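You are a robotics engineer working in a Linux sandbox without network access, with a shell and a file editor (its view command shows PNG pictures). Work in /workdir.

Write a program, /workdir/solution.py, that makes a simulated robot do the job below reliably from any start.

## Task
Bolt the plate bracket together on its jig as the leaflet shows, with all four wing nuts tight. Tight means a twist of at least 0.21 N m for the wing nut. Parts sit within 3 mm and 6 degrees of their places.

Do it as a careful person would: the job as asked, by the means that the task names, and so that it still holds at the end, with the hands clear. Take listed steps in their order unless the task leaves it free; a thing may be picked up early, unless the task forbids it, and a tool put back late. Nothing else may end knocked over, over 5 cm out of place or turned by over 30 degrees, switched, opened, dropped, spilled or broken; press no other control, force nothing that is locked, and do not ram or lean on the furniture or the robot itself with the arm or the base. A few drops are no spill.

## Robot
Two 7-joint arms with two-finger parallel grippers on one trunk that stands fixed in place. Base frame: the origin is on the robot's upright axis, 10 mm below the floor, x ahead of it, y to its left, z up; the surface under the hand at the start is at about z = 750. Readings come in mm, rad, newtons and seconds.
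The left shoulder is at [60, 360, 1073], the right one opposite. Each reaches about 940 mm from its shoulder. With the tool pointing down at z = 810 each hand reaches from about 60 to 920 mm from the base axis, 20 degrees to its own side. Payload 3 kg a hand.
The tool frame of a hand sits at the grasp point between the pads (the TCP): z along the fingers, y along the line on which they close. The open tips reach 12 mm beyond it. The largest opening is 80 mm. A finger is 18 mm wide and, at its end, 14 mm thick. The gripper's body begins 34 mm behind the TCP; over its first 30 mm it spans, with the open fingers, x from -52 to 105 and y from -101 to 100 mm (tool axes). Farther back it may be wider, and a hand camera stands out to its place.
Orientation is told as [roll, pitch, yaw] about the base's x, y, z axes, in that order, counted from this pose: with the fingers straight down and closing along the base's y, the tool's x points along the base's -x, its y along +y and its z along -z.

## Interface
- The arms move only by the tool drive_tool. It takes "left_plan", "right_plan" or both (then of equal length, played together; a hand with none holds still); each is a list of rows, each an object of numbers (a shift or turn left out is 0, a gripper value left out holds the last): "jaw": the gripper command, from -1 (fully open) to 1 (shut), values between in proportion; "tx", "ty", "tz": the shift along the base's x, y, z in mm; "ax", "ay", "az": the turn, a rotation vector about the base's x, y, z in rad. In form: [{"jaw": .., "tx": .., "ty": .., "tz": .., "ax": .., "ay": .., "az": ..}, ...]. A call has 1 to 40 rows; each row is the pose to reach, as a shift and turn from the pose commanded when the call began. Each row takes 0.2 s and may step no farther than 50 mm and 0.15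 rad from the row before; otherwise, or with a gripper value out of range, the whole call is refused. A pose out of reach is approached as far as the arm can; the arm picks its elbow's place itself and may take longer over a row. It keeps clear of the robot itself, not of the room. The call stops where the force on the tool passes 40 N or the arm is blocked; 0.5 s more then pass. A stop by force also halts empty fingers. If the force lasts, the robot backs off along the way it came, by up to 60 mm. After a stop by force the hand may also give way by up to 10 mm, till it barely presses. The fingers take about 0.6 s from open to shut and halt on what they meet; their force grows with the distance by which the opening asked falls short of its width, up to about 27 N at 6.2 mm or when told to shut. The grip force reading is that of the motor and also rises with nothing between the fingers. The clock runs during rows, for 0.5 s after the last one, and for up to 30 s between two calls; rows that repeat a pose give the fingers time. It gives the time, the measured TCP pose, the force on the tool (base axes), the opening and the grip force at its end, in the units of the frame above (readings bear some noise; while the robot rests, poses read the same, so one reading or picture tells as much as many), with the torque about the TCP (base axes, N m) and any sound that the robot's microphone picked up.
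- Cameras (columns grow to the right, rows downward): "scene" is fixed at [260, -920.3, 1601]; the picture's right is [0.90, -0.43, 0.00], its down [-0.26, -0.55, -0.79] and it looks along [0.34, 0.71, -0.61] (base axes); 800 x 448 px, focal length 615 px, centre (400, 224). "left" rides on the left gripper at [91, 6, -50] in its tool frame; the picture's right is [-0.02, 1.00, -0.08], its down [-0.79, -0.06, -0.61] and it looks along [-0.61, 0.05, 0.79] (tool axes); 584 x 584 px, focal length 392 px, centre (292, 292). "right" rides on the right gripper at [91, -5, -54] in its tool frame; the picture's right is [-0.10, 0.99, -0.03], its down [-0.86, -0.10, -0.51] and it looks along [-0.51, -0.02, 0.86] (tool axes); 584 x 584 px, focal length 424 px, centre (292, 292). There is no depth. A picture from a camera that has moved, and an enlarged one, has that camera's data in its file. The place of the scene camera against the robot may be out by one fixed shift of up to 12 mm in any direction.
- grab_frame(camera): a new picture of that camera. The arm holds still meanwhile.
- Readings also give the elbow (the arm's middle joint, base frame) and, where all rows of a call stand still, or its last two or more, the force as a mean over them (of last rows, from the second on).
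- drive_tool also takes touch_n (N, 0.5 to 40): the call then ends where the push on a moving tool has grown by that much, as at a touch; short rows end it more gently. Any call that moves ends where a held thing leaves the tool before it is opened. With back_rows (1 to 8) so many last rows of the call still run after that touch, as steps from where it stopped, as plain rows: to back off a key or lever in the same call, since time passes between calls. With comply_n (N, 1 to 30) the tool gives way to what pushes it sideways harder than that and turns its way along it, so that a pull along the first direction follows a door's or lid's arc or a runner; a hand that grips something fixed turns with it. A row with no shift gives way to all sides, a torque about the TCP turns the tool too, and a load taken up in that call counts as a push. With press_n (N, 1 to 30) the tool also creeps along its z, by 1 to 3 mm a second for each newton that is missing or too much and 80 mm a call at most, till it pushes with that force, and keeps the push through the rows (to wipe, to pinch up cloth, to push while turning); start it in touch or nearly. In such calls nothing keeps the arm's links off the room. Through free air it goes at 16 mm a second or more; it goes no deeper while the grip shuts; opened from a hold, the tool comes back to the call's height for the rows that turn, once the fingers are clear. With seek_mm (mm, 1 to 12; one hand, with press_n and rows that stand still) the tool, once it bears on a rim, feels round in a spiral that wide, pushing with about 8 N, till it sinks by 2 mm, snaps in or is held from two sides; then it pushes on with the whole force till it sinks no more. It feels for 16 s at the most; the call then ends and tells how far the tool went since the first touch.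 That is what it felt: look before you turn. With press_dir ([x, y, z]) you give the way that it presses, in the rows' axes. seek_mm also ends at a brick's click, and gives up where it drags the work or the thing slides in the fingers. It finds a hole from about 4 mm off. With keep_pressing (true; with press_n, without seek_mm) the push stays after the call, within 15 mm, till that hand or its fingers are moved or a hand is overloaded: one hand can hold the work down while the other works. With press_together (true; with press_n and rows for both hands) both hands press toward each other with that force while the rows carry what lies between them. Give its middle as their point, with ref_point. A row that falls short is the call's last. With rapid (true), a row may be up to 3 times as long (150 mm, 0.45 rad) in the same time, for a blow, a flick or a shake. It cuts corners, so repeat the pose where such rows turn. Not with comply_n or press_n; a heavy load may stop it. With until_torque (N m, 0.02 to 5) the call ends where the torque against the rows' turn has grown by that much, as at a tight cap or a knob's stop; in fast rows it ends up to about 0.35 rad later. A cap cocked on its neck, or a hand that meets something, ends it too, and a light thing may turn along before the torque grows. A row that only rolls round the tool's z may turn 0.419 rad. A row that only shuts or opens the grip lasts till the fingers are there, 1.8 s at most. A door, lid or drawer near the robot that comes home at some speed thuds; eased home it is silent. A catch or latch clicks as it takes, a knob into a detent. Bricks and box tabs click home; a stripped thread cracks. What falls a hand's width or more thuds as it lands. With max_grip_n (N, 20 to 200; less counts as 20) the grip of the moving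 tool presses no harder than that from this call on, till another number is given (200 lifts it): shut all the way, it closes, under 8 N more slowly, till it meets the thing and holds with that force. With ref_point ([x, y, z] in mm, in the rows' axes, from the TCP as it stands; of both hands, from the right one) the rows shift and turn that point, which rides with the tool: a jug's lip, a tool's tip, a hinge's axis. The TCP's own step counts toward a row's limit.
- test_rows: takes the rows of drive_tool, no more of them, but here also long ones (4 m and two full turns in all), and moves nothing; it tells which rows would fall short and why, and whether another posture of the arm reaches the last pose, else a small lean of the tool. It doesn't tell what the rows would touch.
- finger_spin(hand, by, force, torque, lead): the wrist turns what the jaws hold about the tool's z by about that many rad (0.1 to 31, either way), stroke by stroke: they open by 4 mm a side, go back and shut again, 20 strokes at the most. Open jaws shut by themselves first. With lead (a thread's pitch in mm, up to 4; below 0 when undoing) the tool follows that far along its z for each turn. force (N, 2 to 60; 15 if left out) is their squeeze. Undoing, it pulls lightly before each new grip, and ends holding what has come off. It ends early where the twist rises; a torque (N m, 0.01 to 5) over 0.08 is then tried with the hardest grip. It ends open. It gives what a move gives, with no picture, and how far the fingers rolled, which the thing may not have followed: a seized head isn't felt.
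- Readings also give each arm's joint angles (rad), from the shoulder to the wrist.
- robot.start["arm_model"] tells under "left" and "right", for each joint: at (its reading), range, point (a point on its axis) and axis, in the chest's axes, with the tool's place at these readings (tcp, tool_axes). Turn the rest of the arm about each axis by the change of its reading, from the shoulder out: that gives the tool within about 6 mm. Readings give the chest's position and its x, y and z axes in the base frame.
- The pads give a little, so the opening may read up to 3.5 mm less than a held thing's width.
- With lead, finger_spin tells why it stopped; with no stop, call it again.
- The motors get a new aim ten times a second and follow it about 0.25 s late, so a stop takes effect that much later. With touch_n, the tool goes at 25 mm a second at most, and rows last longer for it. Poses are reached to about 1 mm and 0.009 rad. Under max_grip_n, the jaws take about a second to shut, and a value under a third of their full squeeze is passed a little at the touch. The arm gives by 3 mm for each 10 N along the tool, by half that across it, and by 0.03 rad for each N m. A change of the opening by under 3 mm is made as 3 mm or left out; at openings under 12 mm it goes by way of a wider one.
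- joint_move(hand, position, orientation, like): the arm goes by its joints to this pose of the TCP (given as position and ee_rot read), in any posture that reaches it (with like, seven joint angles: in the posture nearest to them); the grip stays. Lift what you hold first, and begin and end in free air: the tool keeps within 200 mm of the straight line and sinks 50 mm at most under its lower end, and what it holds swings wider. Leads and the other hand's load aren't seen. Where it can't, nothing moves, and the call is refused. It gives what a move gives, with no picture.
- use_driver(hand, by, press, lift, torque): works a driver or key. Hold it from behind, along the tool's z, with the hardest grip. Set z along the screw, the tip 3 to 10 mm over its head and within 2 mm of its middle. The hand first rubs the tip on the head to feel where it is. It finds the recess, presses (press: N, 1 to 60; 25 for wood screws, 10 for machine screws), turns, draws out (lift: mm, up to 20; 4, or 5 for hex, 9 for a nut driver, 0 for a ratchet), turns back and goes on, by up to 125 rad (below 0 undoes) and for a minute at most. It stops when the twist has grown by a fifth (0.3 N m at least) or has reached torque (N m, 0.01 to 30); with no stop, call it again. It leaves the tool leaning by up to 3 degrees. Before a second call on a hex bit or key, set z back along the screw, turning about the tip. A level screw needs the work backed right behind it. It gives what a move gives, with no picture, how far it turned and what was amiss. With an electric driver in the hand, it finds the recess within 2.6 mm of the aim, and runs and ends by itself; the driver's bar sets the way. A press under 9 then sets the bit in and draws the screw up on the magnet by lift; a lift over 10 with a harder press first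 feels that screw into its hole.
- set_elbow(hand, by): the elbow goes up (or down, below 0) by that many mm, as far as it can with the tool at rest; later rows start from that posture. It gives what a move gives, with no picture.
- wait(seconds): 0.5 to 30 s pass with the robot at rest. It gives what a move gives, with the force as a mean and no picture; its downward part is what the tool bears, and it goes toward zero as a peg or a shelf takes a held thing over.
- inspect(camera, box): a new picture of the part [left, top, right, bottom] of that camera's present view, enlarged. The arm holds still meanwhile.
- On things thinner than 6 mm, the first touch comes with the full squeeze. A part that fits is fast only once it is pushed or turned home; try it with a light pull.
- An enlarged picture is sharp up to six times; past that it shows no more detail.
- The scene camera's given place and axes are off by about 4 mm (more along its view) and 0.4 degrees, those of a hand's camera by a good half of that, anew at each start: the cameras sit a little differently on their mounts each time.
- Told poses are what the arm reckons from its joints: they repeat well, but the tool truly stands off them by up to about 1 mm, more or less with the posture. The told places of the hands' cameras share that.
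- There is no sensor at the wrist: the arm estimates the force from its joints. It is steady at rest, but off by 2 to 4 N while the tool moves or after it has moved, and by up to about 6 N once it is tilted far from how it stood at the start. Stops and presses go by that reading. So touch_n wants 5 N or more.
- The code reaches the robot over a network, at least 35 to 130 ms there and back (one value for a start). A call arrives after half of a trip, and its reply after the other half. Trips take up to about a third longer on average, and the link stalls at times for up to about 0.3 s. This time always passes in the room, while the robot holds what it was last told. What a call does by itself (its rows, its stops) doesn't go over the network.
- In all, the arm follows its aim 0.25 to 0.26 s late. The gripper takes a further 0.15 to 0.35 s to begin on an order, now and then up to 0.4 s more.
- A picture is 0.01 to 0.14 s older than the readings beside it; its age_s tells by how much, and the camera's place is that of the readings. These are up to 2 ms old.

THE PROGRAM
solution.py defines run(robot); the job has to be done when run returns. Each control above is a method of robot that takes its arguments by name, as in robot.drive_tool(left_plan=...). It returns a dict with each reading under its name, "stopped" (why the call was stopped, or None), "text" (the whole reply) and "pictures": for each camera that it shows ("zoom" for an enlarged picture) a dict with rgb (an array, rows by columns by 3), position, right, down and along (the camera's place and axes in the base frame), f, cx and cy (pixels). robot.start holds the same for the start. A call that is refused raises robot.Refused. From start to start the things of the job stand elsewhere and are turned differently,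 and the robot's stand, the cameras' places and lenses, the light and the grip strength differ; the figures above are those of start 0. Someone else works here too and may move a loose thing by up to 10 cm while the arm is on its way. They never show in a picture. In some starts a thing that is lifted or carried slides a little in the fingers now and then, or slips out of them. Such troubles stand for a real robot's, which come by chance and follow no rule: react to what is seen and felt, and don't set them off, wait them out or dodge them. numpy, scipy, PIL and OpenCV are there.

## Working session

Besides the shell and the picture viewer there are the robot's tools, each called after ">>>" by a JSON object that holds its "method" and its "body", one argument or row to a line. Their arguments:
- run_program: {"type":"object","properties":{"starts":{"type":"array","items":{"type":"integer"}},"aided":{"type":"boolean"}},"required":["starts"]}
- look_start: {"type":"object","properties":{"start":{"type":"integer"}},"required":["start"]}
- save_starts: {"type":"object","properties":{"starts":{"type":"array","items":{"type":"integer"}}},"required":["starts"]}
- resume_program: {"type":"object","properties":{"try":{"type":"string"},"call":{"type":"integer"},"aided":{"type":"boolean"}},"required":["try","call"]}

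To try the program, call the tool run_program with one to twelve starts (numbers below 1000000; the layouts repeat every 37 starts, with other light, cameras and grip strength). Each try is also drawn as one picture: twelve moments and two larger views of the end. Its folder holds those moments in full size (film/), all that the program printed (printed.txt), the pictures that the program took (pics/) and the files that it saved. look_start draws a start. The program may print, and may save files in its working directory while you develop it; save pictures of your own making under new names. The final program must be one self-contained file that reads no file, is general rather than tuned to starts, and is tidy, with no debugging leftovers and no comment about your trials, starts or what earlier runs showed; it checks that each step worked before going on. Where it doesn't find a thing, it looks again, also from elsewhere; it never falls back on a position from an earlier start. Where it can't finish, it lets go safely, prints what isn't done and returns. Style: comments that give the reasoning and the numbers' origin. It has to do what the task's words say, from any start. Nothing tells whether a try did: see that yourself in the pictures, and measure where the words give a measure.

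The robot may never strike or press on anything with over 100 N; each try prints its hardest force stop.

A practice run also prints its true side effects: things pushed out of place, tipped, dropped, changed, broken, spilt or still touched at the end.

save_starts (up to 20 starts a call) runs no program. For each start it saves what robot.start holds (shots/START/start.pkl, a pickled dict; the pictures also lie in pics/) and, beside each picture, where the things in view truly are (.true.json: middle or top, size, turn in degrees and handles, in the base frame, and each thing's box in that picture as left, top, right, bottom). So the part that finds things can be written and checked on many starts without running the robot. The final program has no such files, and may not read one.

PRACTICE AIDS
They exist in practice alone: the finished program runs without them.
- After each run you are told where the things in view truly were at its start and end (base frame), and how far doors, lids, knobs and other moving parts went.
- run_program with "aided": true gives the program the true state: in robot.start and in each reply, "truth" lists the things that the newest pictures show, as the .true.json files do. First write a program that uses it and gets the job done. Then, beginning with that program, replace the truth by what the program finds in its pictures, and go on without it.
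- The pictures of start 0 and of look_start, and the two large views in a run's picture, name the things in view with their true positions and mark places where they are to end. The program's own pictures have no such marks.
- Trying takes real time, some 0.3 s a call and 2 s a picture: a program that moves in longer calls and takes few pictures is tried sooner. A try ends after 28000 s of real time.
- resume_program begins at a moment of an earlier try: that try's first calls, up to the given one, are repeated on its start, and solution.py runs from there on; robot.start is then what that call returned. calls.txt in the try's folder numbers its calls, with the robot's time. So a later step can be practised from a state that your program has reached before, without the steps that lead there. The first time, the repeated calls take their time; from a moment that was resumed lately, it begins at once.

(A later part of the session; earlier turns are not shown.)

```bash
cd /workdir && cat src/g_plan.py src/h_look.py
```

```text
# ---------------------------------------------------------------------------
# Choosing how to take a part and where to put it. Costs are 0 for what is
# easy and grow by about 1 with each thing that is close to failing.
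# ---------------------------------------------------------------------------

FIT, STAND, SHIFT = "fit", "stand up", "shift"
PLAY = 4.0  # between each open finger and the part
Pinch = collections.namedtuple("Pinch", "ends bite leans uses")
Grip = collections.namedtuple("Grip", "cost arm tool width opening uses")
Move = collections.namedtuple("Move", "cost part grip use")


def pinches(part):
    """The ways to take a part: the two points that the pads meet, how far past them the
    fingertips should reach, the leans (degrees) about that line, and what it is good for."""
    kind, pose = part.kind, part.pose
    wide = (0, 6, -6, 13, -13, 22, -22, 32, -32)

    def across(z, width, direction):
        return apply(pose, (0, 0, z)) + np.outer((-0.5, 0.5), width * direction)

    if kind in SHEETS:
        return [Pinch(across(kind.height / 2, 56, pose[:3, 0]) + along * pose[:3, 1],
                      7 if kind is PLATE else 4, wide[:5], uses)
                for along, uses in ((0, (FIT, SHIFT)), (25, (SHIFT,)), (-25, (SHIFT,)))]
    if kind is NUT:
        tips = across(11.8, 32.2, pose[:3, 0])
        if part.upright:
            return [Pinch(tips, 7, (0,), (FIT, SHIFT)), Pinch(tips, 7, wide[1:], (SHIFT,)),
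                    Pinch(across(5, 13, pose[:3, 1]), 4, wide, (SHIFT,))]
        return [Pinch(tips, 14, (0, -5), (STAND,)), Pinch(across(8.2, 16.5, pose[:3, 2]), 6, wide, (SHIFT,))]
    if part.upright:
        z, width, bite = {BOLT: (32, 6, 7), SPACER: (10, 18, 6), WASHER: (0.8, 18, 3)}[kind]
        return [Pinch(across(z, width, yaw[:3, 0]), bite, wide, (FIT, SHIFT)) for yaw in YAWS[:12]]
    side = unit(np.cross(pose[:3, 2], UP))
    if kind is BOLT:
        return [Pinch(across(28, 6, side), 6, (-24, -28, -32), (STAND,))] + [
            Pinch(across(z, width, direction), 5, wide, (SHIFT,)) for z, width, direction
            in ((18, 6, side), (30, 6, side), (2, 11.5, side), (BOLT_LENGTH / 2, BOLT_LENGTH, pose[:3, 2]))]
    return [Pinch(across(8, 18, side), 7, wide, (STAND, SHIFT)), Pinch(across(8, 16, pose[:3, 2]), 5, wide, (SHIFT,))]


def crowding(relief, tool, fingers):
    """The cost of how near the hand comes to other things."""
    gap = relief.clearance(apply(tool, BODY_SKIN), 6)
    if gap < 2:
        return np.inf
    return np.interp(gap, (2, 10), (1, 0)) + 0.4 * sum(relief.clearance(fingers, margin) < -1 for margin in (3, 6))


def within_reach(arm, tool):
    """The cost of a pose and the pose, leaned outward by the few degrees that the pads
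    forgive if the arm can't take it otherwise."""
    for lean in range(8):
        axis = np.cross(unit((tool[:3, 3] - arm.shoulder) * (1, 1, 0)), UP)
        pose = about(tool[:3, 3], turn(axis * lean * DEG)) @ tool if lean else tool
        strain = arm.strain(pose)
        if np.isfinite(strain) or not 760 < np.linalg.norm((tool[:3, 3] - arm.shoulder)[:2]) < 960:
            break
    return strain + 0.5 * lean, pose


def grips(part, arms, relief, dodges):
    """The grips in which the arms can take a part, the best first. A dodge moves the pads
    sideways (mm) and turns them (degrees), to get at a part that lies close against something."""
    found = []
    for pinch, flip, play in itertools.product(pinches(part), (1, -1), (PLAY, PLAY / 2)):
        line = flip * (pinch.ends[1] - pinch.ends[0])
        width = np.linalg.norm(line[:2])
        if abs(line[2]) > 0.7 * width:  # steeper than friction holds
            continue
        opening = max(14, round(width + 2 * play))  # smaller openings can't be set directly
        sweep = np.vstack([finger_skin(round(width)), finger_skin(opening)])
        for lean, (offset, skew) in itertools.product(pinch.leans, dodges):
            # On a leaning pad the low corner reaches deepest; what is stood up sticks out foot first.
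            aside = 4 if lean < -15 else -4 if lean > 15 or pinch.uses == (STAND,) else 0
            tool = (shift(pinch.ends.mean(0)) @ turn(0, 0, heading(line) + (skew - 90) * DEG) @ turn(0, lean * DEG, 0)
                    @ DOWN @ shift(offset - (0 if part.upright else aside), 0, pinch.bite - FINGERTIP))
            # The fingertips may just touch what the part lies on.
            tool[2, 3] += max(0, -0.8 - relief.clearance(apply(tool, sweep), round(play / 2)))
            ends = apply(inverse(tool), pinch.ends)
            bite = min(FINGERTIP - ends[:, 2].max(), PAD - np.abs(ends[:, 0]).max())
            if bite < 0.7:
                continue
            cost = (crowding(relief, tool, apply(tool, sweep)) + np.interp(bite, (0.7, 3), (1.5, 0))
                    + (PLAY - play) / 2 + (abs(lean) / 20 if part.upright or STAND not in pinch.uses else 0)
                    + sum(np.linalg.norm(tool - failed) < 3 and tool[:3, 0] @ failed[:3, 0] > 0.9
                          for failed in part.failed_grips))
            for arm in arms:
                strain, pose = within_reach(arm, tool)
                if np.isfinite(cost + strain):
                    uses = [use for use in pinch.uses if use == SHIFT or not (offset or skew)]
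                    found.append(Grip(cost + strain, arm, pose, width, opening, uses))
    return sorted(found, key=lambda grip: grip.cost)


class Planner:
    """Plans for one part, whose seat is a pose in the board's frame."""

    def __init__(self, bench, arms, part, seat):
        self.bench, self.arms, self.part, self.seat = bench, arms, part, seat
        self.relief = bench.relief(bench.parts(without=part))

    def spots(self):
        """Free places to set the part down, with costs, for an arm that can then fit it."""
        board, kind = self.bench.board, self.part.kind
        goal = apply(board, self.seat[:3, 3])
        fitter = min(self.arms, key=lambda arm: np.linalg.norm(goal - arm.shoulder))
        if kind is WASHER:  # on a rest its rim stands free for the fingers
            points, radii = [apply(board @ rest, (x, 0, REST_TOP)) for rest in RESTS for x in (-10, 10)], (12, 30)
        else:
            points, radii = apply(board, grid(380, 20)), (22, 44)
        free = self.relief.heights < points[0][2] + 0.5
        if kind is not WASHER:
            free &= self.relief.heights > self.bench.level - 0.5
        room = cv2.distanceTransform(free.astype(np.uint8), cv2.DIST_L2, 3)
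        spots = []
        for point in points:
            radius = room[tuple((point[:2] - Relief.CORNER).astype(int))]
            cost = np.interp(radius, radii, (2, 0), left=np.inf) + within_reach(fitter, fitter.posed(point))[0]
            if np.isfinite(cost):
                spots.append((cost + np.linalg.norm(point - (goal + self.part.middle) / 2) / 500, point))
        return sorted(spots, key=lambda spot: spot[0])

    def fittings(self, arm, hold):
        """Poses of the tool that bring the part onto its seat; a nut with the wrist wound back for a long turn."""
        kind, seat = self.part.kind, self.bench.board @ self.seat
        if kind is NUT:
            return [(0, seat @ turn(0, 0, arm.wound_back - arm.attitude(seat @ inverse(hold))[1]) @ inverse(hold))]
        return [(0, seat @ yaw @ inverse(hold)) for yaw in YAWS[::24 // kind.fold]]

    def set_downs(self, arm, tool, hold, use):
        """Poses of the tool that set the part down: level as it was taken, or tipped about
        the fingers' line toward upright. The hand's body stops that tipping near 55 degrees;
        the part falls the rest of the way by itself, if it is well short of the angle at
        which it would topple back: 47 degrees for a nut or spacer, 18 for a bolt."""
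        kind = self.part.kind
        if kind in SHEETS:
            poses = [self.bench.board @ cradle @ yaw for cradle in CRADLES for yaw in YAWS[::12]]
            return [(0, shift(0.5 * UP) @ pose @ inverse(hold)) for pose in poses
                    if self.relief.clearance(apply(pose, grid(100, 5) * (0.25, 1, 1)), 6) > -1]
        tips = [(1, np.eye(4))]
        if self.part.upright:
            tips.append((0, aligning((tool @ hold)[:3, 2], UP)))
        if use == STAND:
            axis = (tool @ hold)[:3, 2] * np.sign(hold[0, 2])
            whole = np.arctan2(np.cross(axis, UP) @ tool[:3, 1], axis[2])
            most = (9 if kind is BOLT else 38) * DEG
            tips = [(3 * share ** 3, turn(tool[:3, 1] * (whole - share * most))) for share in np.linspace(0.4, 1, 7)]
        options = []
        for extra, tip in tips:
            for yaw in YAWS[::2]:
                pose = kind.resting(yaw @ tip @ tool @ hold)
                # Lying with its foot away from the robot, a part is easiest to stand up.
                askew = 0 if use == STAND or self.part.upright else 1 + pose[0, 2]
                options.append((extra + askew, pose @ inverse(hold)))
        spots = [(cost, point) for cost, point in self.spots if np.linalg.norm((point - arm.shoulder)[:2]) < 810][:60]
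        return ((cost + extra, shift(point + 0.5 * UP) @ pose) for (cost, point), (extra, pose)
                in sorted(itertools.product(spots, options), key=lambda pair: pair[0][0] + pair[1][0]))

    def release(self, grip, hold, use, bound=np.inf):
        """The cost and the tool's pose of the best place to let go, if it costs less than the bound."""
        if use == STAND and self.part.kind is not SPACER and hold[0, 2] < 0:
            return np.inf, None  # that would tip the camera into the board
        if use == FIT and self.seat[1, 3] not in grip.arm.stations and len(grip.arm.stations) < len(STATIONS):
            return np.inf, None
        sweep = np.vstack([finger_skin(round(grip.width)), finger_skin(round(grip.width + 2 * PLAY))])
        best = np.inf, None
        for cost, tool in self.fittings(grip.arm, hold) if use == FIT else self.set_downs(grip.arm, grip.tool, hold, use):
            if cost > min(bound, best[0]) - 0.1:
                break
            strain, tool = within_reach(grip.arm, tool) if use == FIT else (grip.arm.strain(tool), tool)
            if cost + strain >= min(bound, best[0]):
                continue
            fall = max(0, 0.5 - self.relief.clearance(apply(tool, sweep), 1))
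            if fall > 5:
                continue
            tool = shift(0, 0, fall) @ tool
            swing = abs(grip.arm.attitude(tool)[1] - grip.arm.attitude(grip.tool)[1])
            cost += strain + fall / 5 + swing / 20 + crowding(self.relief, tool, apply(tool, sweep))
            if cost < min(bound, best[0]):
                best = cost, tool
        return best

    def move(self, arms, uses=(FIT, STAND, SHIFT)):
        """The best next move with the part: the one that gets on with the job, unless
        setting it down at a better place first makes that much easier."""
        part, best = self.part, Move(np.inf, self.part, None, None)
        for offsets, skews in (((0,), (0,)), ((-7, -4, 4, 7), (0,)), ((-3, 0, 3), (-14, 14))):
            options = grips(part, arms, self.relief, list(itertools.product(offsets, skews)))
            for use, grip in itertools.product(uses, options):
                detour = 0 if use != SHIFT else 20 if part.staged else 3
                if use in grip.uses and detour + grip.cost < best.cost - 0.3:
                    hold = inverse(grip.tool) @ part.pose
                    cost = detour + grip.cost + self.release(grip, hold, use, best.cost - detour - grip.cost)[0]
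                    if cost < best.cost:
                        best = Move(cost, part, grip, use)
            if best.cost < 7:
                break
        return best


# ---------------------------------------------------------------------------
# Moving about and looking. One arm works while the other waits aside.
# ---------------------------------------------------------------------------

CRUISE = 79.0  # over the board: 6 mm above a nut on its bolt's tip, and so low that nothing can fall far


class Lookout:
    def __init__(self, robot):
        self.arms = [Arm(robot, "left"), Arm(robot, "right")]
        self.out = set(self.arms)  # the arms that aren't parked
        self.rounds = 0
        # Until the jig is found, only the table's height is known (the task gives it to 10 mm).
        self.bench = Bench(shift(700, 0, 765), shift(1000, 0, 765))

    def aloft(self, arm, pose):
        """The pose, raised till the hand and its load clear all parts and the leaflet."""
        points = apply(pose, arm.outline())
        lift = max(0, self.bench.level + CRUISE - points[:, 2].min(), 5 - self.bench.bare.clearance(points, 10))
        return shift(0, 0, lift) @ pose

    def travel(self, arm, goal, opening=None):
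        """Go to above a pose, turning the way that keeps the wrist within its range."""
        for other in self.out - {arm}:
            self.park(other)
        self.cruise(arm, goal, opening)
        if arm.twisted:
            self.park(arm)
            self.cruise(arm, goal, opening)

    def cruise(self, arm, goal, opening=None):
        self.out.add(arm)
        start, end = (np.r_[self.aloft(arm, pose)[:3, 3], np.append(*arm.attitude(pose))] for pose in (arm.aim, goal))
        way = end - start
        swing = np.linalg.norm(way[3:] + (0, 0, 0, arm.bearing(end[:3]) - arm.bearing(start[:3])))
        path = [self.aloft(arm, arm.posed(step[:3], step[3:6], step[6]))
                for step in np.linspace(start, end, int(2 + max(np.linalg.norm(way[:3]) / 40, swing / 0.125)))]
        stopped = arm.drive(path, opening, rest=2)
        if stopped:
            raise Setback(f"the {arm.side} arm was stopped on its way: {stopped}")
        if np.abs(arm.error(path[-1]) / AIM_STEP).max() > 6:
            arm.aim = arm.pose
            raise Setback(f"the {arm.side} arm fell short of a pose")

    def park(self, arm):
        x, y, _ = arm.shoulder
        self.cruise(arm, arm.posed(np.array([x + 380, 1.6 * y, self.bench.level + 260])))
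        if abs(arm.joints[2]) > 0.8:  # here it has room to swing back
            arm.untwist()
        self.out.discard(arm)

    def viewpoints(self, arm, point, depth, leans=(0, 15, 30), angles=(15, 30, 42)):
        """Poses of the tool, with costs, whose camera sees a point that lies the depth
        beyond the TCP. The tool leans outward; the angles are those of the line of sight."""
        eye, found = arm.mount[:3, 3], []
        for lean, roll, angle in itertools.product(leans, YAWS[::2], angles):
            pose = (shift(point) @ turn(0, 0, arm.bearing(point)) @ turn(0, -lean * DEG, 0) @ roll @ DOWN
                    @ shift((depth - eye[2]) * np.tan(angle * DEG) - eye[0], 0, -depth))
            cost = arm.strain(pose) + abs(lean) / 50
            if np.isfinite(cost) and self.aloft(arm, pose)[2, 3] < pose[2, 3] + 1:
                found.append((cost, pose))
        return found

    def go_to_see(self, arm, points, depth, earlier=(), part=None, **limits):
        """Go where the camera has the points in free sight, from another side than the earlier eyes."""
        middle = np.mean(points, 0)
        things = [(shape, inverse(pose)) for shape, pose in self.bench.things(self.bench.parts(without=part))
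                  if np.linalg.norm(apply(pose, shape.middle) - middle) < shape.radius + 50]
        things.append((BOARD, inverse(self.bench.board)))

        def drawback(option):
            cost, pose = option
            eye = apply(pose, arm.mount[:3, 3])
            sight = unit(eye - middle)
            hidden = np.any([shape.hides(apply(back, points), apply(back, eye)) for shape, back in things], 0)
            apart = min([np.arccos(min(1, sight @ unit(other - middle))) for other in earlier], default=np.pi)
            return (cost + arm.effort(pose) / 4 + 6 * hidden.mean() + np.interp(sight[2], (0.5, 0.8), (2, 0))
                    + np.interp(apart / DEG, (0, 25, 40), (6, 1, 0)))

        options = self.viewpoints(arm, middle, depth, **limits) or self.viewpoints(arm, middle, 2 * depth, **limits)
        if not options:
            raise Setback(f"the {arm.side} camera can't be brought to see a place")
        self.travel(arm, min(options, key=drawback)[1], None if arm.load else 70)

    def close_up(self, arm, points, margin, part=None):
        """An enlarged picture that knows which of the fitted bolts and nuts block it."""
        view = arm.look(points, margin)
        view.screens += [(other.shape, other.pose) for other in self.bench.fitted
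                         if other.kind in (BOLT, NUT) and other is not part]
        return view

    def measure(self, arm, shape, guess, doubt, part=None):
        """A thing's pose from two close views, or None if it isn't within 8 mm of the guess."""
        eyes, good = [], []
        while len(good) < 2:
            if len(eyes) == len(good) + 2 + bool(good):
                return None
            points = apply(guess, (shape.corners[::4] + shape.middle) / 2) + 2 * UP
            self.go_to_see(arm, points, 95 + shape.radius, eyes, part)
            view = self.close_up(arm, apply(guess, shape.corners), 14, part)
            eyes.append(view.eye)
            # One view leaves the distance open: the second is searched along that line of sight.
            shifts = (np.outer(np.arange(-25, 25, 0.5), unit(good[0].eye - points.mean(0))) if good else grid(8, 0.8))
            guesses = [about(apply(guess, shape.middle), turn(0, 0, share * doubt[5])) @ guess
                       for share in (0, -0.5, 0.5, -1, 1)]
            flat_doubt = np.multiply(doubt, (1, 1, 0.3, 1, 1, 1))
            pose, support = search([view], shape, guesses, shifts, flat_doubt)
            if part and 0.3 < support < 0.75:
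                spans = (0.15,) if part.kind.rests_level(guess) else (0.6, 0.15)
                pose, support = tumble([view], shape, pose, flat_doubt, spans)
            if support > SEEN:
                guess = pose
                good.append(view)
        pose, support = fit(good, shape, guess, doubt)
        if part and support < 0.7:
            pose, support = tumble(good, shape, pose, doubt, (0.15,))
        return pose if support > SEEN else None

    def locate(self, arm, part):
        """Measure where a loose part lies. If it is gone, it is struck off the list."""
        lean = 0.03 if tilt(part.pose) < 3 * DEG else 0.2
        doubt = (3, 3, 3, lean, lean, 0.03 if part.kind in SHEETS else 0.2)
        pose = self.measure(arm, part.shape, part.pose, doubt, part)
        if pose is None or not self.bench.settle(part, pose):
            self.bench.loose.remove(part)
            raise Setback(f"no {part.kind.name} is where one was seen")

    def calibrate(self, arm, shape, guess):
        """Correct the camera's mount by six views of a landmark; gives the middle of its top."""
        point = apply(guess, shape.middle)
        options = [pose for cost, pose in self.viewpoints(arm, point, 120, (-25, -10, 5, 20, 35)) if cost < 1.4]

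        def difference(one, other):  # leans count most: only they show the error along the tool
            return (np.linalg.norm(one[:3, 0] - other[:3, 0]) + 2.5 * np.linalg.norm(one[:3, 2] - other[:3, 2])
                    + np.linalg.norm(apply(inverse(one), point) - apply(inverse(other), point)) / 200)

        chosen = sorted(options, key=arm.effort)[:1]
        while 0 < len(chosen) < 6:
            chosen.append(max(options, key=lambda pose: min(difference(pose, other) for other in chosen)))
        views, sightings = [], []
        for pose in sorted(chosen, key=lambda pose: arm.attitude(pose)[1]):
            self.travel(arm, pose, 70)
            view = arm.look(point, 34)
            pose, support = search([view], shape, [guess], grid(20, 0.8), (5, 5, 2, 0.001, 0.001, 0.03))
            if support > SEEN:
                views.append(view)
                sightings.append(pose)
        if len(views) < 4:
            raise Setback(f"the {arm.side} camera didn't find its landmark")
        correction, point, misses = calibrate(views, shape, sightings)
        if np.median(np.abs(misses)) > 0.3:
            raise Setback(f"the {arm.side} camera's views of its landmark disagree")
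        arm.correction = arm.correction @ correction
        return point

    def find_jig(self, arm):
        """The board's rough pose, looked for all over the table and from several places."""
        doubt = (8, 8, 4, 0.002, 0.002, 0.1)
        for x, y in ((540, 150), (540, -50), (540, 350), (440, 150), (680, 150)):
            self.travel(arm, shift(x, y, self.bench.level + 320) @ DOWN, 80)
            view = arm.look((x + 200, y, self.bench.level), 1000)
            guesses = [shift(x + 180, y, z) @ turn(0, 0, yaw * DEG) for yaw in range(-16, 17, 2) for z in (742, 756)]
            pose, support = search([view], JIG, guesses, grid(260, 4), doubt, 3, 6)
            if support > 0.65:
                return pose
        raise Setback("the jig wasn't found")

    def find_bench(self):
        """Find the board and the leaflet, calibrate both cameras and measure the sockets."""
        left, right = self.arms
        board = self.find_jig(left)
        self.bench = Bench(board, board @ shift(110, 0, TABLE))  # the leaflet at its nearest: at the board's edge
        socket = shift(0, min(STATIONS, key=lambda y: np.linalg.norm(apply(board, (0, y, 0)) - left.shoulder)), 0)
        board[:3, 3] += self.calibrate(left, SOCKET, board @ socket) - apply(board @ socket, SOCKET_TOP * UP)
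        for y in (0, 100, -60):
            self.travel(left, board @ shift(-140, y, 330) @ turn(0, -8 * DEG, 0) @ DOWN, 80)
            view = left.look(apply(board, (150, 0, 0)), 1000)
            board, _ = fit([view], JIG, board, (2, 2, 0.05, 1e-5, 1e-5, 0.1), 3)
            guesses = [board @ shift(200, 0, TABLE) @ turn(0, 0, yaw * DEG) for yaw in np.arange(-30, 30, 1.5)]
            pose, support = search([view], LEAFLET, guesses, grid(150, 3), (8, 8, 1, 0.002, 0.002, 0.1), 3)
            self.bench = Bench(board, pose if support > SEEN else board @ shift(110, 0, TABLE))
            if support > SEEN:
                break
        self.measure_sockets(left)
        self.survey(SHEETS, apply(board, (0, 250, 0)))
        self.calibrate(right, WOOD_RING, board @ WOOD_RINGS[-1])
        self.measure_sockets(right)

    def measure_sockets(self, arm):
        """Each arm misjudges its pose by up to 1 mm, so each measures the sockets that it can reach."""
        for y in STATIONS:
            guess = self.bench.board @ shift(0, y, 0)
            distances = {other: np.linalg.norm((guess[:3, 3] - other.shoulder)[:2]) for other in self.arms}
            if arm.side == "left" or distances[arm] <= max(790, min(distances.values())):
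                arm.stations[y] = self.measure(arm, SOCKET, guess, (3, 3, 1, 1e-5, 1e-5, 0.003))
                if arm.stations[y] is None:
                    raise Setback("a socket wasn't found")

    def survey(self, kinds, near):
        """Look over the board and the table round it, tile by tile outward from a point,
        till no part of these kinds is missing. Each survey looks from another side."""
        self.rounds += 1
        bench, small = self.bench, kinds is SMALL_PARTS
        half = 75 if small else 150
        middles = ([(x, y, 0) for x in (-190, -45, 100) for y in np.arange(-504, 505, 144)] if small
                   else [(-70, y, 0) for y in (250, 0, -250)])
        middles.sort(key=lambda middle: np.linalg.norm(apply(bench.board, middle) - near) + 500 * (abs(middle[1]) > 400))
        examined, doubtful = [], []
        for middle in middles:
            if not bench.missing(kinds):
                return
            tile = apply(bench.board, middle + grid(half, half))
            arm = min(self.arms, key=lambda arm: np.linalg.norm(tile[4] - arm.shoulder) - 150 * (arm in self.out))
            aside = tile[4] + (turn(0, 0, 2.4 * (self.rounds - 1)) @ (150, 0, 250, 0))[:3]
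            try:
                self.go_to_see(arm, tile + 30 * UP, 240 if small else 340, [aside], angles=(24,))
            except Setback:
                continue
            view = arm.look(tile, 15 if small else 50)
            if small:
                self.examine(arm, view, examined)
            else:
                while bench.missing(kinds) and (part := bench.identify_sheet(view, tile[4])):
                    if part.support < SURE:
                        doubtful.append(part)
                        break
                    bench.loose.append(part)
        for kind in bench.missing(kinds):  # the close look before it is taken will tell
            bench.loose += sorted((part for part in doubtful if part.kind is kind), key=lambda part: -part.support)[:1]

    def examine(self, arm, view, examined):
        """Note the washers on the pegs, and enlarge each other place that may hold a part."""
        bench, doubtful = self.bench, []
        for peg in PEGS if bench.missing([WASHER]) else ():
            guess = bench.board @ peg @ shift(0, 0, PEG_TOP)
            if view.shows(apply(guess, WASHER.shape.corners)).all():
                part = Part(WASHER, *search([view], WASHER.shape, [guess], grid(4, 1), (3, 3, 0.5, 0.01, 0.01, 0.01)))
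                if part.support > SEEN:
                    bench.add(part)
        kinds = [kind for kind in SMALL_PARTS if sum(part.kind is kind for part in bench.fitted) < kind.count]
        while (doubtful or bench.missing(kinds)) and (place := bench.clue(view, examined)) is not None:
            examined.append(place)
            close_up = self.close_up(arm, place, 40)
            if part := bench.identify(close_up, place, kinds):
                bench.add(part)
                if not bench.certain(close_up, part) and part in bench.loose:
                    doubtful.append(part)
        for part in doubtful:
            with contextlib.suppress(Setback):
                self.locate(arm, part)
```

```bash
cd /workdir && cat src/i_job.py src/j_run.py
```

```text
# ---------------------------------------------------------------------------
# Handling the parts.
# ---------------------------------------------------------------------------

TOUCH = 8.0  # N; the force estimate drifts by up to 4 N in a move
PITCH = 1.0  # of an M6 thread
STRADDLE = 14.0  # an opening just wider than a nut's hub
BACKLASH = 26 * DEG  # fingers that straddle the wings turn so far before their edges meet them
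TWIST = 0.45  # N m; the task asks for 0.21, and the estimate is off by up to 0.2


def seated(kind, pose, seat):
    """Whether a part is on its seat; a nut may be anywhere on its bolt's end."""
    off = inverse(seat) @ pose
    return (np.linalg.norm(off[:2, 3]) < 2.5 and -2 < off[2, 3] < (7 if kind is NUT else 2)
            and abs(off[2, 2]) > np.cos((2 if kind in SHEETS else 5) * DEG)
            and (kind not in SHEETS or abs(off[1, 0]) < 2 * DEG))


class Fitter(Lookout):
    def lower(self, arm, pose, guarded=14.0):
        """Go down to a pose, feeling for a touch on the last part. Gives by how much it fell short."""
        above = shift(0, 0, guarded) @ pose
        if arm.aim[2, 3] > above[2, 3] + 1 and (stopped := arm.drive([above], stride=25, rest=1)):
            raise Setback(f"the {arm.side} arm was stopped on its way down: {stopped}")
        # The force estimate may jump by itself; only a real touch comes again at the same height.
        height = np.inf
        while arm.pose[2, 3] < height - 1 and arm.pose[2, 3] > pose[2, 3] + 0.7:
            height = arm.pose[2, 3]
            if not arm.drive([pose], stride=5, rest=1, touch_n=TOUCH) or self.lost(arm):
                break
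        return arm.pose[2, 3] - pose[2, 3]

    def rise(self, arm):
        """Straight up, slowly while the fingers are beside other things."""
        top = self.aloft(arm, arm.aim)
        steps = [shift(0, 0, lift) @ arm.aim for lift in (3, 9, 20) if arm.aim[2, 3] + lift < top[2, 3]]
        if stopped := arm.drive(steps + [top], stride=25, rest=1):
            raise Setback(f"the {arm.side} arm was stopped on its way up: {stopped}")

    @staticmethod
    def lost(arm):
        return arm.load and arm.width < arm.grip.width - 4.5  # the pads give by up to 3.5 mm

    def pick(self, part, grip):
        arm, name = grip.arm, part.kind.name
        part.failed_grips.append(grip.tool)  # so that a second try is made another way
        self.travel(arm, grip.tool, grip.opening)
        # Someone may have moved the part while the arm was on its way.
        view = self.close_up(arm, apply(part.pose, part.shape.corners), 10)
        pose, support = fit([view], part.shape, part.pose, (1, 1, 1, 0.02, 0.02, 0.02), 1.5)
        if support < 0.4 or np.linalg.norm(apply(pose, part.shape.middle) - part.middle) > 2:
            raise Setback(f"the {name} isn't as it was seen")
        if self.lower(arm, grip.tool) > 2.5:
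            raise Setback(f"the fingers met something on their way to the {name}")
        arm.set_opening(0)
        if not -4 < arm.width - grip.width < 1.5:
            arm.set_opening(grip.opening)
            raise Setback(f"the fingers didn't take the {name} as planned")
        hold = inverse(arm.pose) @ part.pose
        hold[1, 3] -= apply(hold, part.shape.middle)[1]  # the fingers have centred it
        arm.load, arm.grip, arm.hold = part, grip, hold
        self.rise(arm)

    def check_hold(self, arm, also=()):
        """See how the part sits in the fingers. Gives the picture and how far (mm) it has slid."""
        part = arm.load
        if self.lost(arm):
            raise Setback(f"the {part.kind.name} has slipped")
        view = arm.look(np.vstack([apply(arm.pose @ arm.hold, part.shape.corners), *also]), 7)
        # In the tool's frame: the pads leave a part free to slide along them and to swing between them.
        inner = view.seen_from(arm.pose)
        hold, support = fit([inner], part.shape, arm.hold, (0.4, 0.4, 0.5, 0.02, 0.03, 0.1), 1.2)
        if support < 0.7:
            guesses = [about((0, 0, 6), turn(0, angle, 0)) @ arm.hold for angle in np.linspace(-0.4, 0.4, 17)]
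            other = search([inner], part.shape, guesses, grid(8, 0.7, (0, 2)), (2, 0.4, 2, 0.05, 0.1, 0.2), 0.7, 8)
            if other[1] > support + 0.08:
                hold, support = other
        if support < 0.45:
            raise Setback(f"the {part.kind.name} isn't seen in the fingers")
        slid = np.linalg.norm((hold - arm.hold)[:3, 3]) + 20 * np.linalg.norm((hold - arm.hold)[:3, 2])
        arm.hold = hold
        return view, slid

    def let_go(self, arm):
        arm.load.pose = arm.pose @ arm.hold
        arm.set_opening(max(16, arm.grip.width + 2 * PLAY))
        arm.load = None
        self.rise(arm)

    def set_down(self, planner, arm, use):
        """Set the held part down at a free place, and see how it comes to rest."""
        part, guarded = arm.load, 14
        for step in range(2):  # plan again once it is known how the part sits in the fingers
            tool = planner.release(arm.grip, arm.hold, use)[1]
            if tool is None and use == STAND:
                return self.set_down(planner, arm, SHIFT)
            tool = arm.grip.tool if tool is None else tool
            if step == 0 or np.abs(arm.error(self.aloft(arm, tool)) / AIM_STEP).max() > 5:
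                self.travel(arm, tool)
            if step == 0:
                try:
                    self.check_hold(arm)
                except Setback:  # however it hangs there, the touch tells when it is down
                    guarded = 45
        self.lower(arm, tool, guarded)
        self.let_go(arm)
        part.staged, part.failed_grips = True, []
        if part.kind not in SHEETS:
            seen = self.bench.identify(arm.look(part.middle, 40), part.middle, [part.kind])
            if not seen:
                self.bench.loose.remove(part)
                raise Setback(f"the {part.kind.name} isn't where it was let go")
            self.bench.settle(part, seen.pose)

    def seat_for(self, arm, seat):
        """A seat's pose as this arm reckons it: on a socket, or on the line through all four."""
        y, z = seat[1:3, 3]
        if y in arm.stations:
            return arm.stations[y] @ shift(0, 0, z)
        stations = max((other.stations for other in (arm, *self.arms)), key=len)
        slope, middle = np.polyfit(list(stations), [pose[:3, 3] for pose in stations.values()], 1)
        return shift(middle) @ turn(0, 0, heading(slope) - np.pi / 2) @ seat

    def line_up(self, planner, arm):
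        """Bring the part 2.5 mm over the socket or the bolts. Gives how far it then has to go down."""
        kind = arm.load.kind
        tool = planner.release(arm.grip, arm.hold, FIT)[1]
        if tool is None:
            raise Setback(f"the {kind.name} can't be fitted as it is held")
        seat = self.seat_for(arm, planner.seat)
        planned = inverse(self.bench.board @ planner.seat) @ tool @ arm.hold
        entry = (SOCKET_TOP if kind is BOLT else SOCKET_FLOOR + BOLT_LENGTH) - planner.seat[2, 3] - planned[2, 3]
        self.travel(arm, tool)
        if kind is BOLT and (stopped := arm.drive([shift(0, 0, entry + 14) @ tool], stride=25, rest=2)):
            raise Setback(f"the {arm.side} arm was stopped over the socket: {stopped}")
        if kind in SHEETS:
            self.check_hold(arm)
        else:
            # In one picture of both, the camera's errors cancel.
            shape, foot = (SOCKET, 0) if kind is BOLT else (BOLT_TIP, SOCKET_FLOOR)
            guess = seat @ shift(0, 0, foot - planner.seat[2, 3])
            view, slid = self.check_hold(arm, [apply(guess, shape.corners)])
            if slid > 2.5:  # one picture can't tell well how far it slid along the line of sight
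                raise Setback(f"the {kind.name} has slid in the fingers")
            view.screens.append((kind.shape, arm.pose @ arm.hold))
            pose, support = search([view], shape, [guess], grid(2, 0.4), (0.7, 0.7, 0.3, 1e-3, 1e-3, 1e-3), 0.5)
            if support > 0.45:
                seat = shift(pose[:3, 3] - guess[:3, 3]) @ seat
        tool = within_reach(arm, seat @ planned @ inverse(arm.hold))[1]
        tool[:3, 3] += (seat @ planned)[:3, 3] - (tool @ arm.hold)[:3, 3]
        if not np.isfinite(arm.strain(tool) + crowding(planner.relief, tool, tool[None, :3, 3])):
            raise Setback(f"the {kind.name} can't be fitted as it is held")
        if stopped := arm.settle_at(shift(0, 0, entry + 2.5) @ tool):
            raise Setback(f"the {arm.side} arm was stopped over the jig: {stopped}")
        return entry + 2.5

    def insert(self, arm, way):
        """Lower the lined-up part by that many mm, feeling for the hole if it bears on a rim."""
        kind, goal = arm.load.kind, shift(0, 0, -way) @ arm.aim
        # A bolt's head on the socket's rim yields only a few newtons before it is at depth: aim lower.
        deeper = shift(0, 0, -1.5 if kind is BOLT else 0)
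        for seek in (False, True):
            if seek:
                arm.drive([arm.aim], rest=2, press_n=6, seek_mm=2.5)
                arm.aim = arm.pose
            self.lower(arm, deeper @ placed(arm.aim, np.r_[arm.aim[:2, 3], goal[2, 3]]), way + 10)
            # What is 4 mm down its bolts slides the rest of the way by itself.
            if self.lost(arm) or arm.pose[2, 3] - goal[2, 3] < max(1.5, way - 6.5):
                return self.let_go(arm)
        raise Setback(f"the {kind.name} didn't go down onto its seat")

    def start_nut(self, arm, seat):
        """Press the lined-up nut onto its bolt and turn it as far as the wrist goes, then spin
        it down to a turn or two short of its seat. A nut that clamps the light bracket before
        the others are on would let the hand tip it off their bolts."""
        nut = arm.load
        arm.drive([shift(0, 0, -4) @ arm.aim], stride=1, rest=1)  # 0.7 mm of lead-in; the rest gives 2.5 N
        angle = np.ptp(arm.roll_range) - 1.4
        arm.spin(angle, PITCH * angle / (2 * np.pi), 0.3)
        self.let_go(arm)
        nut.pose = placed(nut.pose, apply(seat, (0, 0, 4.9)))
        for _ in range(7):
            if self.stroke(arm, nut, seat, 0.4):
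                break

    def stroke(self, arm, nut, seat, step):
        """Turn a nut on by half a turn, in rows of that many rad. Open fingers push against
        its wings: pinched by their tips, it would slip at 0.2 N m. Gives whether it is tight."""
        def over_wings(roll):
            middle = np.r_[seat[:2, 3], max(nut.pose[2, 3], seat[2, 3]) + NUT.height + 3]
            tool = within_reach(arm, arm.posed(middle + FINGERTIP * UP, roll=roll))[1]
            tool = placed(tool, middle) @ shift(0, 0, -FINGERTIP)
            return tool @ turn(0, 0, wrap(heading(tool[:3, 0]) - heading(nut.pose[:3, 0]), np.pi))

        tool = over_wings(arm.wound_back + 0.2 - np.pi / 2)
        if np.linalg.norm((tool - arm.aim)[:2, 3]) > 3:
            self.travel(arm, tool, STRADDLE)
        arm.spin(arm.roll - arm.attitude(tool)[1], opening=STRADDLE)
        view = arm.look(apply(nut.pose, NUT.shape.corners), 10)
        guesses = [placed(yaw @ half, nut.pose[:3, 3]) for yaw in YAWS[:12] for half in (np.eye(4), turn(0, 0, 0.13))]
        pose, support = search([view], NUT.shape, guesses, grid(3, 0.6), (1, 1, 0.5, 0.02, 0.02, 0.1), 0.6)
        if support < 0.45:
            raise Setback("the wing nut isn't seen on its bolt")
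        nut.pose = placed(turn(0, 0, heading(pose[:3, 0])), nut.pose[:3, 3])
        tool = over_wings(min(arm.attitude(tool)[1], arm.roll_range[1] - 0.35 - np.pi / 2))
        if stopped := arm.settle_at(shift(0, 0, -9.5) @ tool, [tool, shift(0, 0, -4) @ tool]):  # 2 mm short of the hub
            raise Setback(f"the {arm.side} arm was stopped beside a wing nut: {stopped}")
        before = arm.roll
        tight = self.wrench(arm, max(before - np.pi - BACKLASH, arm.roll_range[0] + 0.4), step)
        turned = max(0, before - arm.roll - BACKLASH)
        nut.pose = shift(0, 0, -PITCH * turned / (2 * np.pi)) @ nut.pose @ turn(0, 0, -turned)
        eased = arm.aim @ turn(0, 0, -0.27)
        if arm.drive([eased, shift(0, 0, 10) @ eased], STRADDLE + 6, stride=5):  # the call ends as the wings come free
            arm.drive([shift(0, 0, 10) @ eased], STRADDLE + 6, stride=5)
        return tight

    @staticmethod
    def wrench(arm, end, step):
        """Roll on to an end, or till the nut bears the twist with the arm at rest. The twist grows
        by only 0.004 N m a degree, and it dips as the jaws give and close again: so go on in steps."""
        arm.idle_torques.append(arm.torque[2])
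        arm.spin(arm.roll - end, 0, step, until_torque=TWIST)
        while not (tight := arm.torque[2] - np.mean(arm.idle_torques) > TWIST) and arm.roll > end + 0.05:
            before = arm.roll
            if (stopped := arm.spin(0.1)) and arm.roll > before - 0.01:
                raise Setback(f"the {arm.side} arm was stopped turning a wing nut: {stopped}")
        return tight

    def fit(self, planner, arm):
        """Fit the held part. If one picture doesn't show it on its seat, it stays among the loose ones."""
        part, seat = arm.load, self.seat_for(arm, planner.seat)
        way = self.line_up(planner, arm)
        part.staged = True
        if part.kind is NUT:
            return self.start_nut(arm, seat)
        self.insert(arm, way)
        part.pose = seat @ turn(0, 0, heading((inverse(seat) @ part.pose)[:3, 0]))
        view = self.close_up(arm, apply(part.pose, part.shape.corners), 10)
        pose, support = fit([view], part.shape, part.pose, (0.5, 0.5, 3, 0.05, 0.05, 0.05), 3)
        if support > SEEN and seated(part.kind, pose, seat):
            self.note_fitted(part, planner.seat)

    def note_fitted(self, part, seat):
        part.seat = seat
        self.bench.loose.remove(part)
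        self.bench.fitted.append(part)


# ---------------------------------------------------------------------------
# The job.
# ---------------------------------------------------------------------------

def steps():
    """The leaflet's steps: each part's kind and its seat in the board's frame."""
    for y in STATIONS:
        yield BOLT, shift(0, y, SOCKET_FLOOR)
    z = SOCKET_TOP
    for kind in (PLATE, LINER, SPACER, PLATE, WASHER, NUT):
        for y in (0,) if kind in SHEETS else STATIONS:
            yield kind, shift(0, y, z)
        z += kind.height


class Job(Fitter):
    def __init__(self, robot):
        super().__init__(robot)
        self.troubles = (Setback, robot.Refused)
        self.tight = []
        self.last_seen = None  # where a part was last handled: a search starts there

    def open_steps(self):
        return [(kind, seat) for kind, seat in steps()
                if not any(np.array_equal(part.seat, seat) for part in self.bench.fitted)]

    def arm_at(self, seat):
        """The nearest arm that has measured a seat."""
        arms = [arm for arm in self.arms if seat[1, 3] in arm.stations or len(arm.stations) == len(STATIONS)]
        return min(arms, key=lambda arm: np.linalg.norm(apply(self.bench.board, seat[:3, 3]) - arm.shoulder))

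    def choose(self, kind, seat):
        """The part to move next, the arm and the uses to plan for: the easiest
        part of its kind, or else one that lies in the way of those."""
        parts = [part for part in self.bench.loose if part.kind is kind]
        if not parts:
            raise Setback(f"no loose {kind.name} was found")
        moves = []
        for part in sorted(parts, key=lambda part: (not part.staged, np.linalg.norm(part.middle - self.bench.board[:3, 3]))):
            if np.linalg.norm((part.pose - self.bench.board @ seat)[:3, 3]) < 8:
                return part, self.arm_at(seat)
            moves.append(Planner(self.bench, self.arms, part, seat).move(self.arms))
            if moves[-1].grip and (part.staged or kind in SHEETS):
                return part, moves[-1].grip.arm
        for other in self.bench.loose if not any(move.grip for move in moves) else ():
            if any(0 < np.linalg.norm(other.middle - part.middle) < other.shape.radius + part.shape.radius + 20
                   for part in parts):
                moves.append(Planner(self.bench, self.arms, other, seat).move(self.arms, (SHIFT,)))
        move = min(moves, key=lambda move: move.cost)
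        # With no grip at all, a closer look may still show one.
        return move.part, move.grip.arm if move.grip else min(
            self.arms, key=lambda arm: np.linalg.norm(move.part.middle - arm.shoulder))

    def advance(self):
        """Make one move toward the first open step: find a part, measure it, and fit it or set it down."""
        kind, seat = self.open_steps()[0]
        for kinds in (SHEETS, SMALL_PARTS):
            if self.bench.missing(kinds if self.last_seen is None else set(kinds) & {kind}):
                self.survey(kinds, apply(self.bench.board, (-60, -400, 0)) if self.last_seen is None else self.last_seen)
        part, arm = self.choose(kind, seat)
        self.last_seen = part.middle
        self.locate(arm, part)
        if part.kind is kind and seated(kind, part.pose, self.seat_for(arm, seat)):
            return self.note_fitted(part, seat)
        planner = Planner(self.bench, self.arms, part, seat)
        move = planner.move([arm]) if part.kind is kind else planner.move([arm], (SHIFT,))
        if move.grip is None:
            raise Setback(f"the {part.kind.name} can't be taken as it lies")
        self.pick(part, move.grip)
        if move.use == FIT:
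            return self.fit(planner, arm)
        return self.set_down(planner, arm, move.use)

    def empty_hands(self):
        """After a setback: lift the hand clear and set down what it holds."""
        for arm in list(self.out):
            part = arm.load
            if part and arm.width < 1:
                part.pose, arm.load = arm.pose @ arm.hold, None
                self.last_seen = part.middle
                self.bench.loose.remove(part)
            self.rise(arm)
            if arm.load:
                self.set_down(Planner(self.bench, self.arms, part, self.open_steps()[0][1]), arm, SHIFT)

    def check_stack(self):
        """See that what can be knocked off the jig is still in place: the bolts till a plate is
        on them, then the top sheet and the nuts. What has come off counts as loose again."""
        fitted = self.bench.fitted
        top = [part for part in fitted if part.kind in SHEETS][-1:]
        for part in top + [part for part in fitted if part.kind is (NUT if top else BOLT)]:
            arm = self.arm_at(part.seat)
            doubt = (3, 3, 2, 0.05, 0.05, {NUT: 1.2, BOLT: 0.2}.get(part.kind, 0.03))
            pose = self.measure(arm, part.shape, part.pose, doubt, part)
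            if pose is not None and seated(part.kind, pose, self.seat_for(arm, part.seat)):
                part.pose = pose
            elif part in top:
                raise Setback(f"the {part.kind.name} doesn't lie level on the jig")
            else:
                fitted.remove(part)
                self.last_seen = part.middle

    def slack_nuts(self):
        return [part for part in self.bench.fitted if part.kind is NUT and part not in self.tight]

    def tighten(self):
        """Tighten the next nut, from the middle outward. From its bolt's tip that takes six turns."""
        nut = min(self.slack_nuts(), key=lambda part: abs(part.seat[1, 3]))
        arm = self.arm_at(nut.seat)
        for _ in range(16):
            if self.stroke(arm, nut, self.seat_for(arm, nut.seat), 0.3):
                self.tight.append(nut)
                return
        raise Setback("a wing nut doesn't come tight")

    def work_left(self):
        return len(self.open_steps()) + NUT.count - sum(nut in self.bench.fitted for nut in self.tight)

    def persist(self, action, tries, done=lambda: True):
        """Repeat an action till it is done, recovering from its setbacks."""
        troubled = near_jig = False
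        for _ in range(tries):
            try:
                if troubled:
                    self.empty_hands()
                if near_jig:
                    self.check_stack()
                troubled = near_jig = False
                action()
                if done():
                    return
            except self.troubles as trouble:
                print(f"Trying again: {trouble}.")
                troubled = True
                near_jig |= any(np.linalg.norm((arm.pose - self.bench.board)[:2, 3]) < 100 for arm in self.out)
        raise Setback("too many tries have failed")

    def work(self):
        self.persist(self.find_bench, 3)
        for _ in range(3):
            while left := self.work_left():
                self.persist(lambda: self.advance() if self.open_steps() else self.tighten(), 14,
                             lambda: self.work_left() < left)
            self.persist(self.check_stack, 3)
            if not self.work_left():
                return
        raise Setback("the wing nuts don't stay on")

    def withdraw(self):
        self.empty_hands()
        for arm in list(self.out):
            self.park(arm)


def run(robot):
    job = Job(robot)
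    try:
        job.work()
        print("The bracket is bolted together, with all four wing nuts tight.")
    except Setback as setback:
        unfitted = collections.Counter(kind.name for kind, _ in job.open_steps())
        print(f"Not finished: {setback}. Parts still to fit: {dict(unfitted)}. Wing nuts tight: {len(job.tight)} of 4.")
    for _ in range(3):
        with contextlib.suppress(*job.troubles):
            job.withdraw()
            break
```

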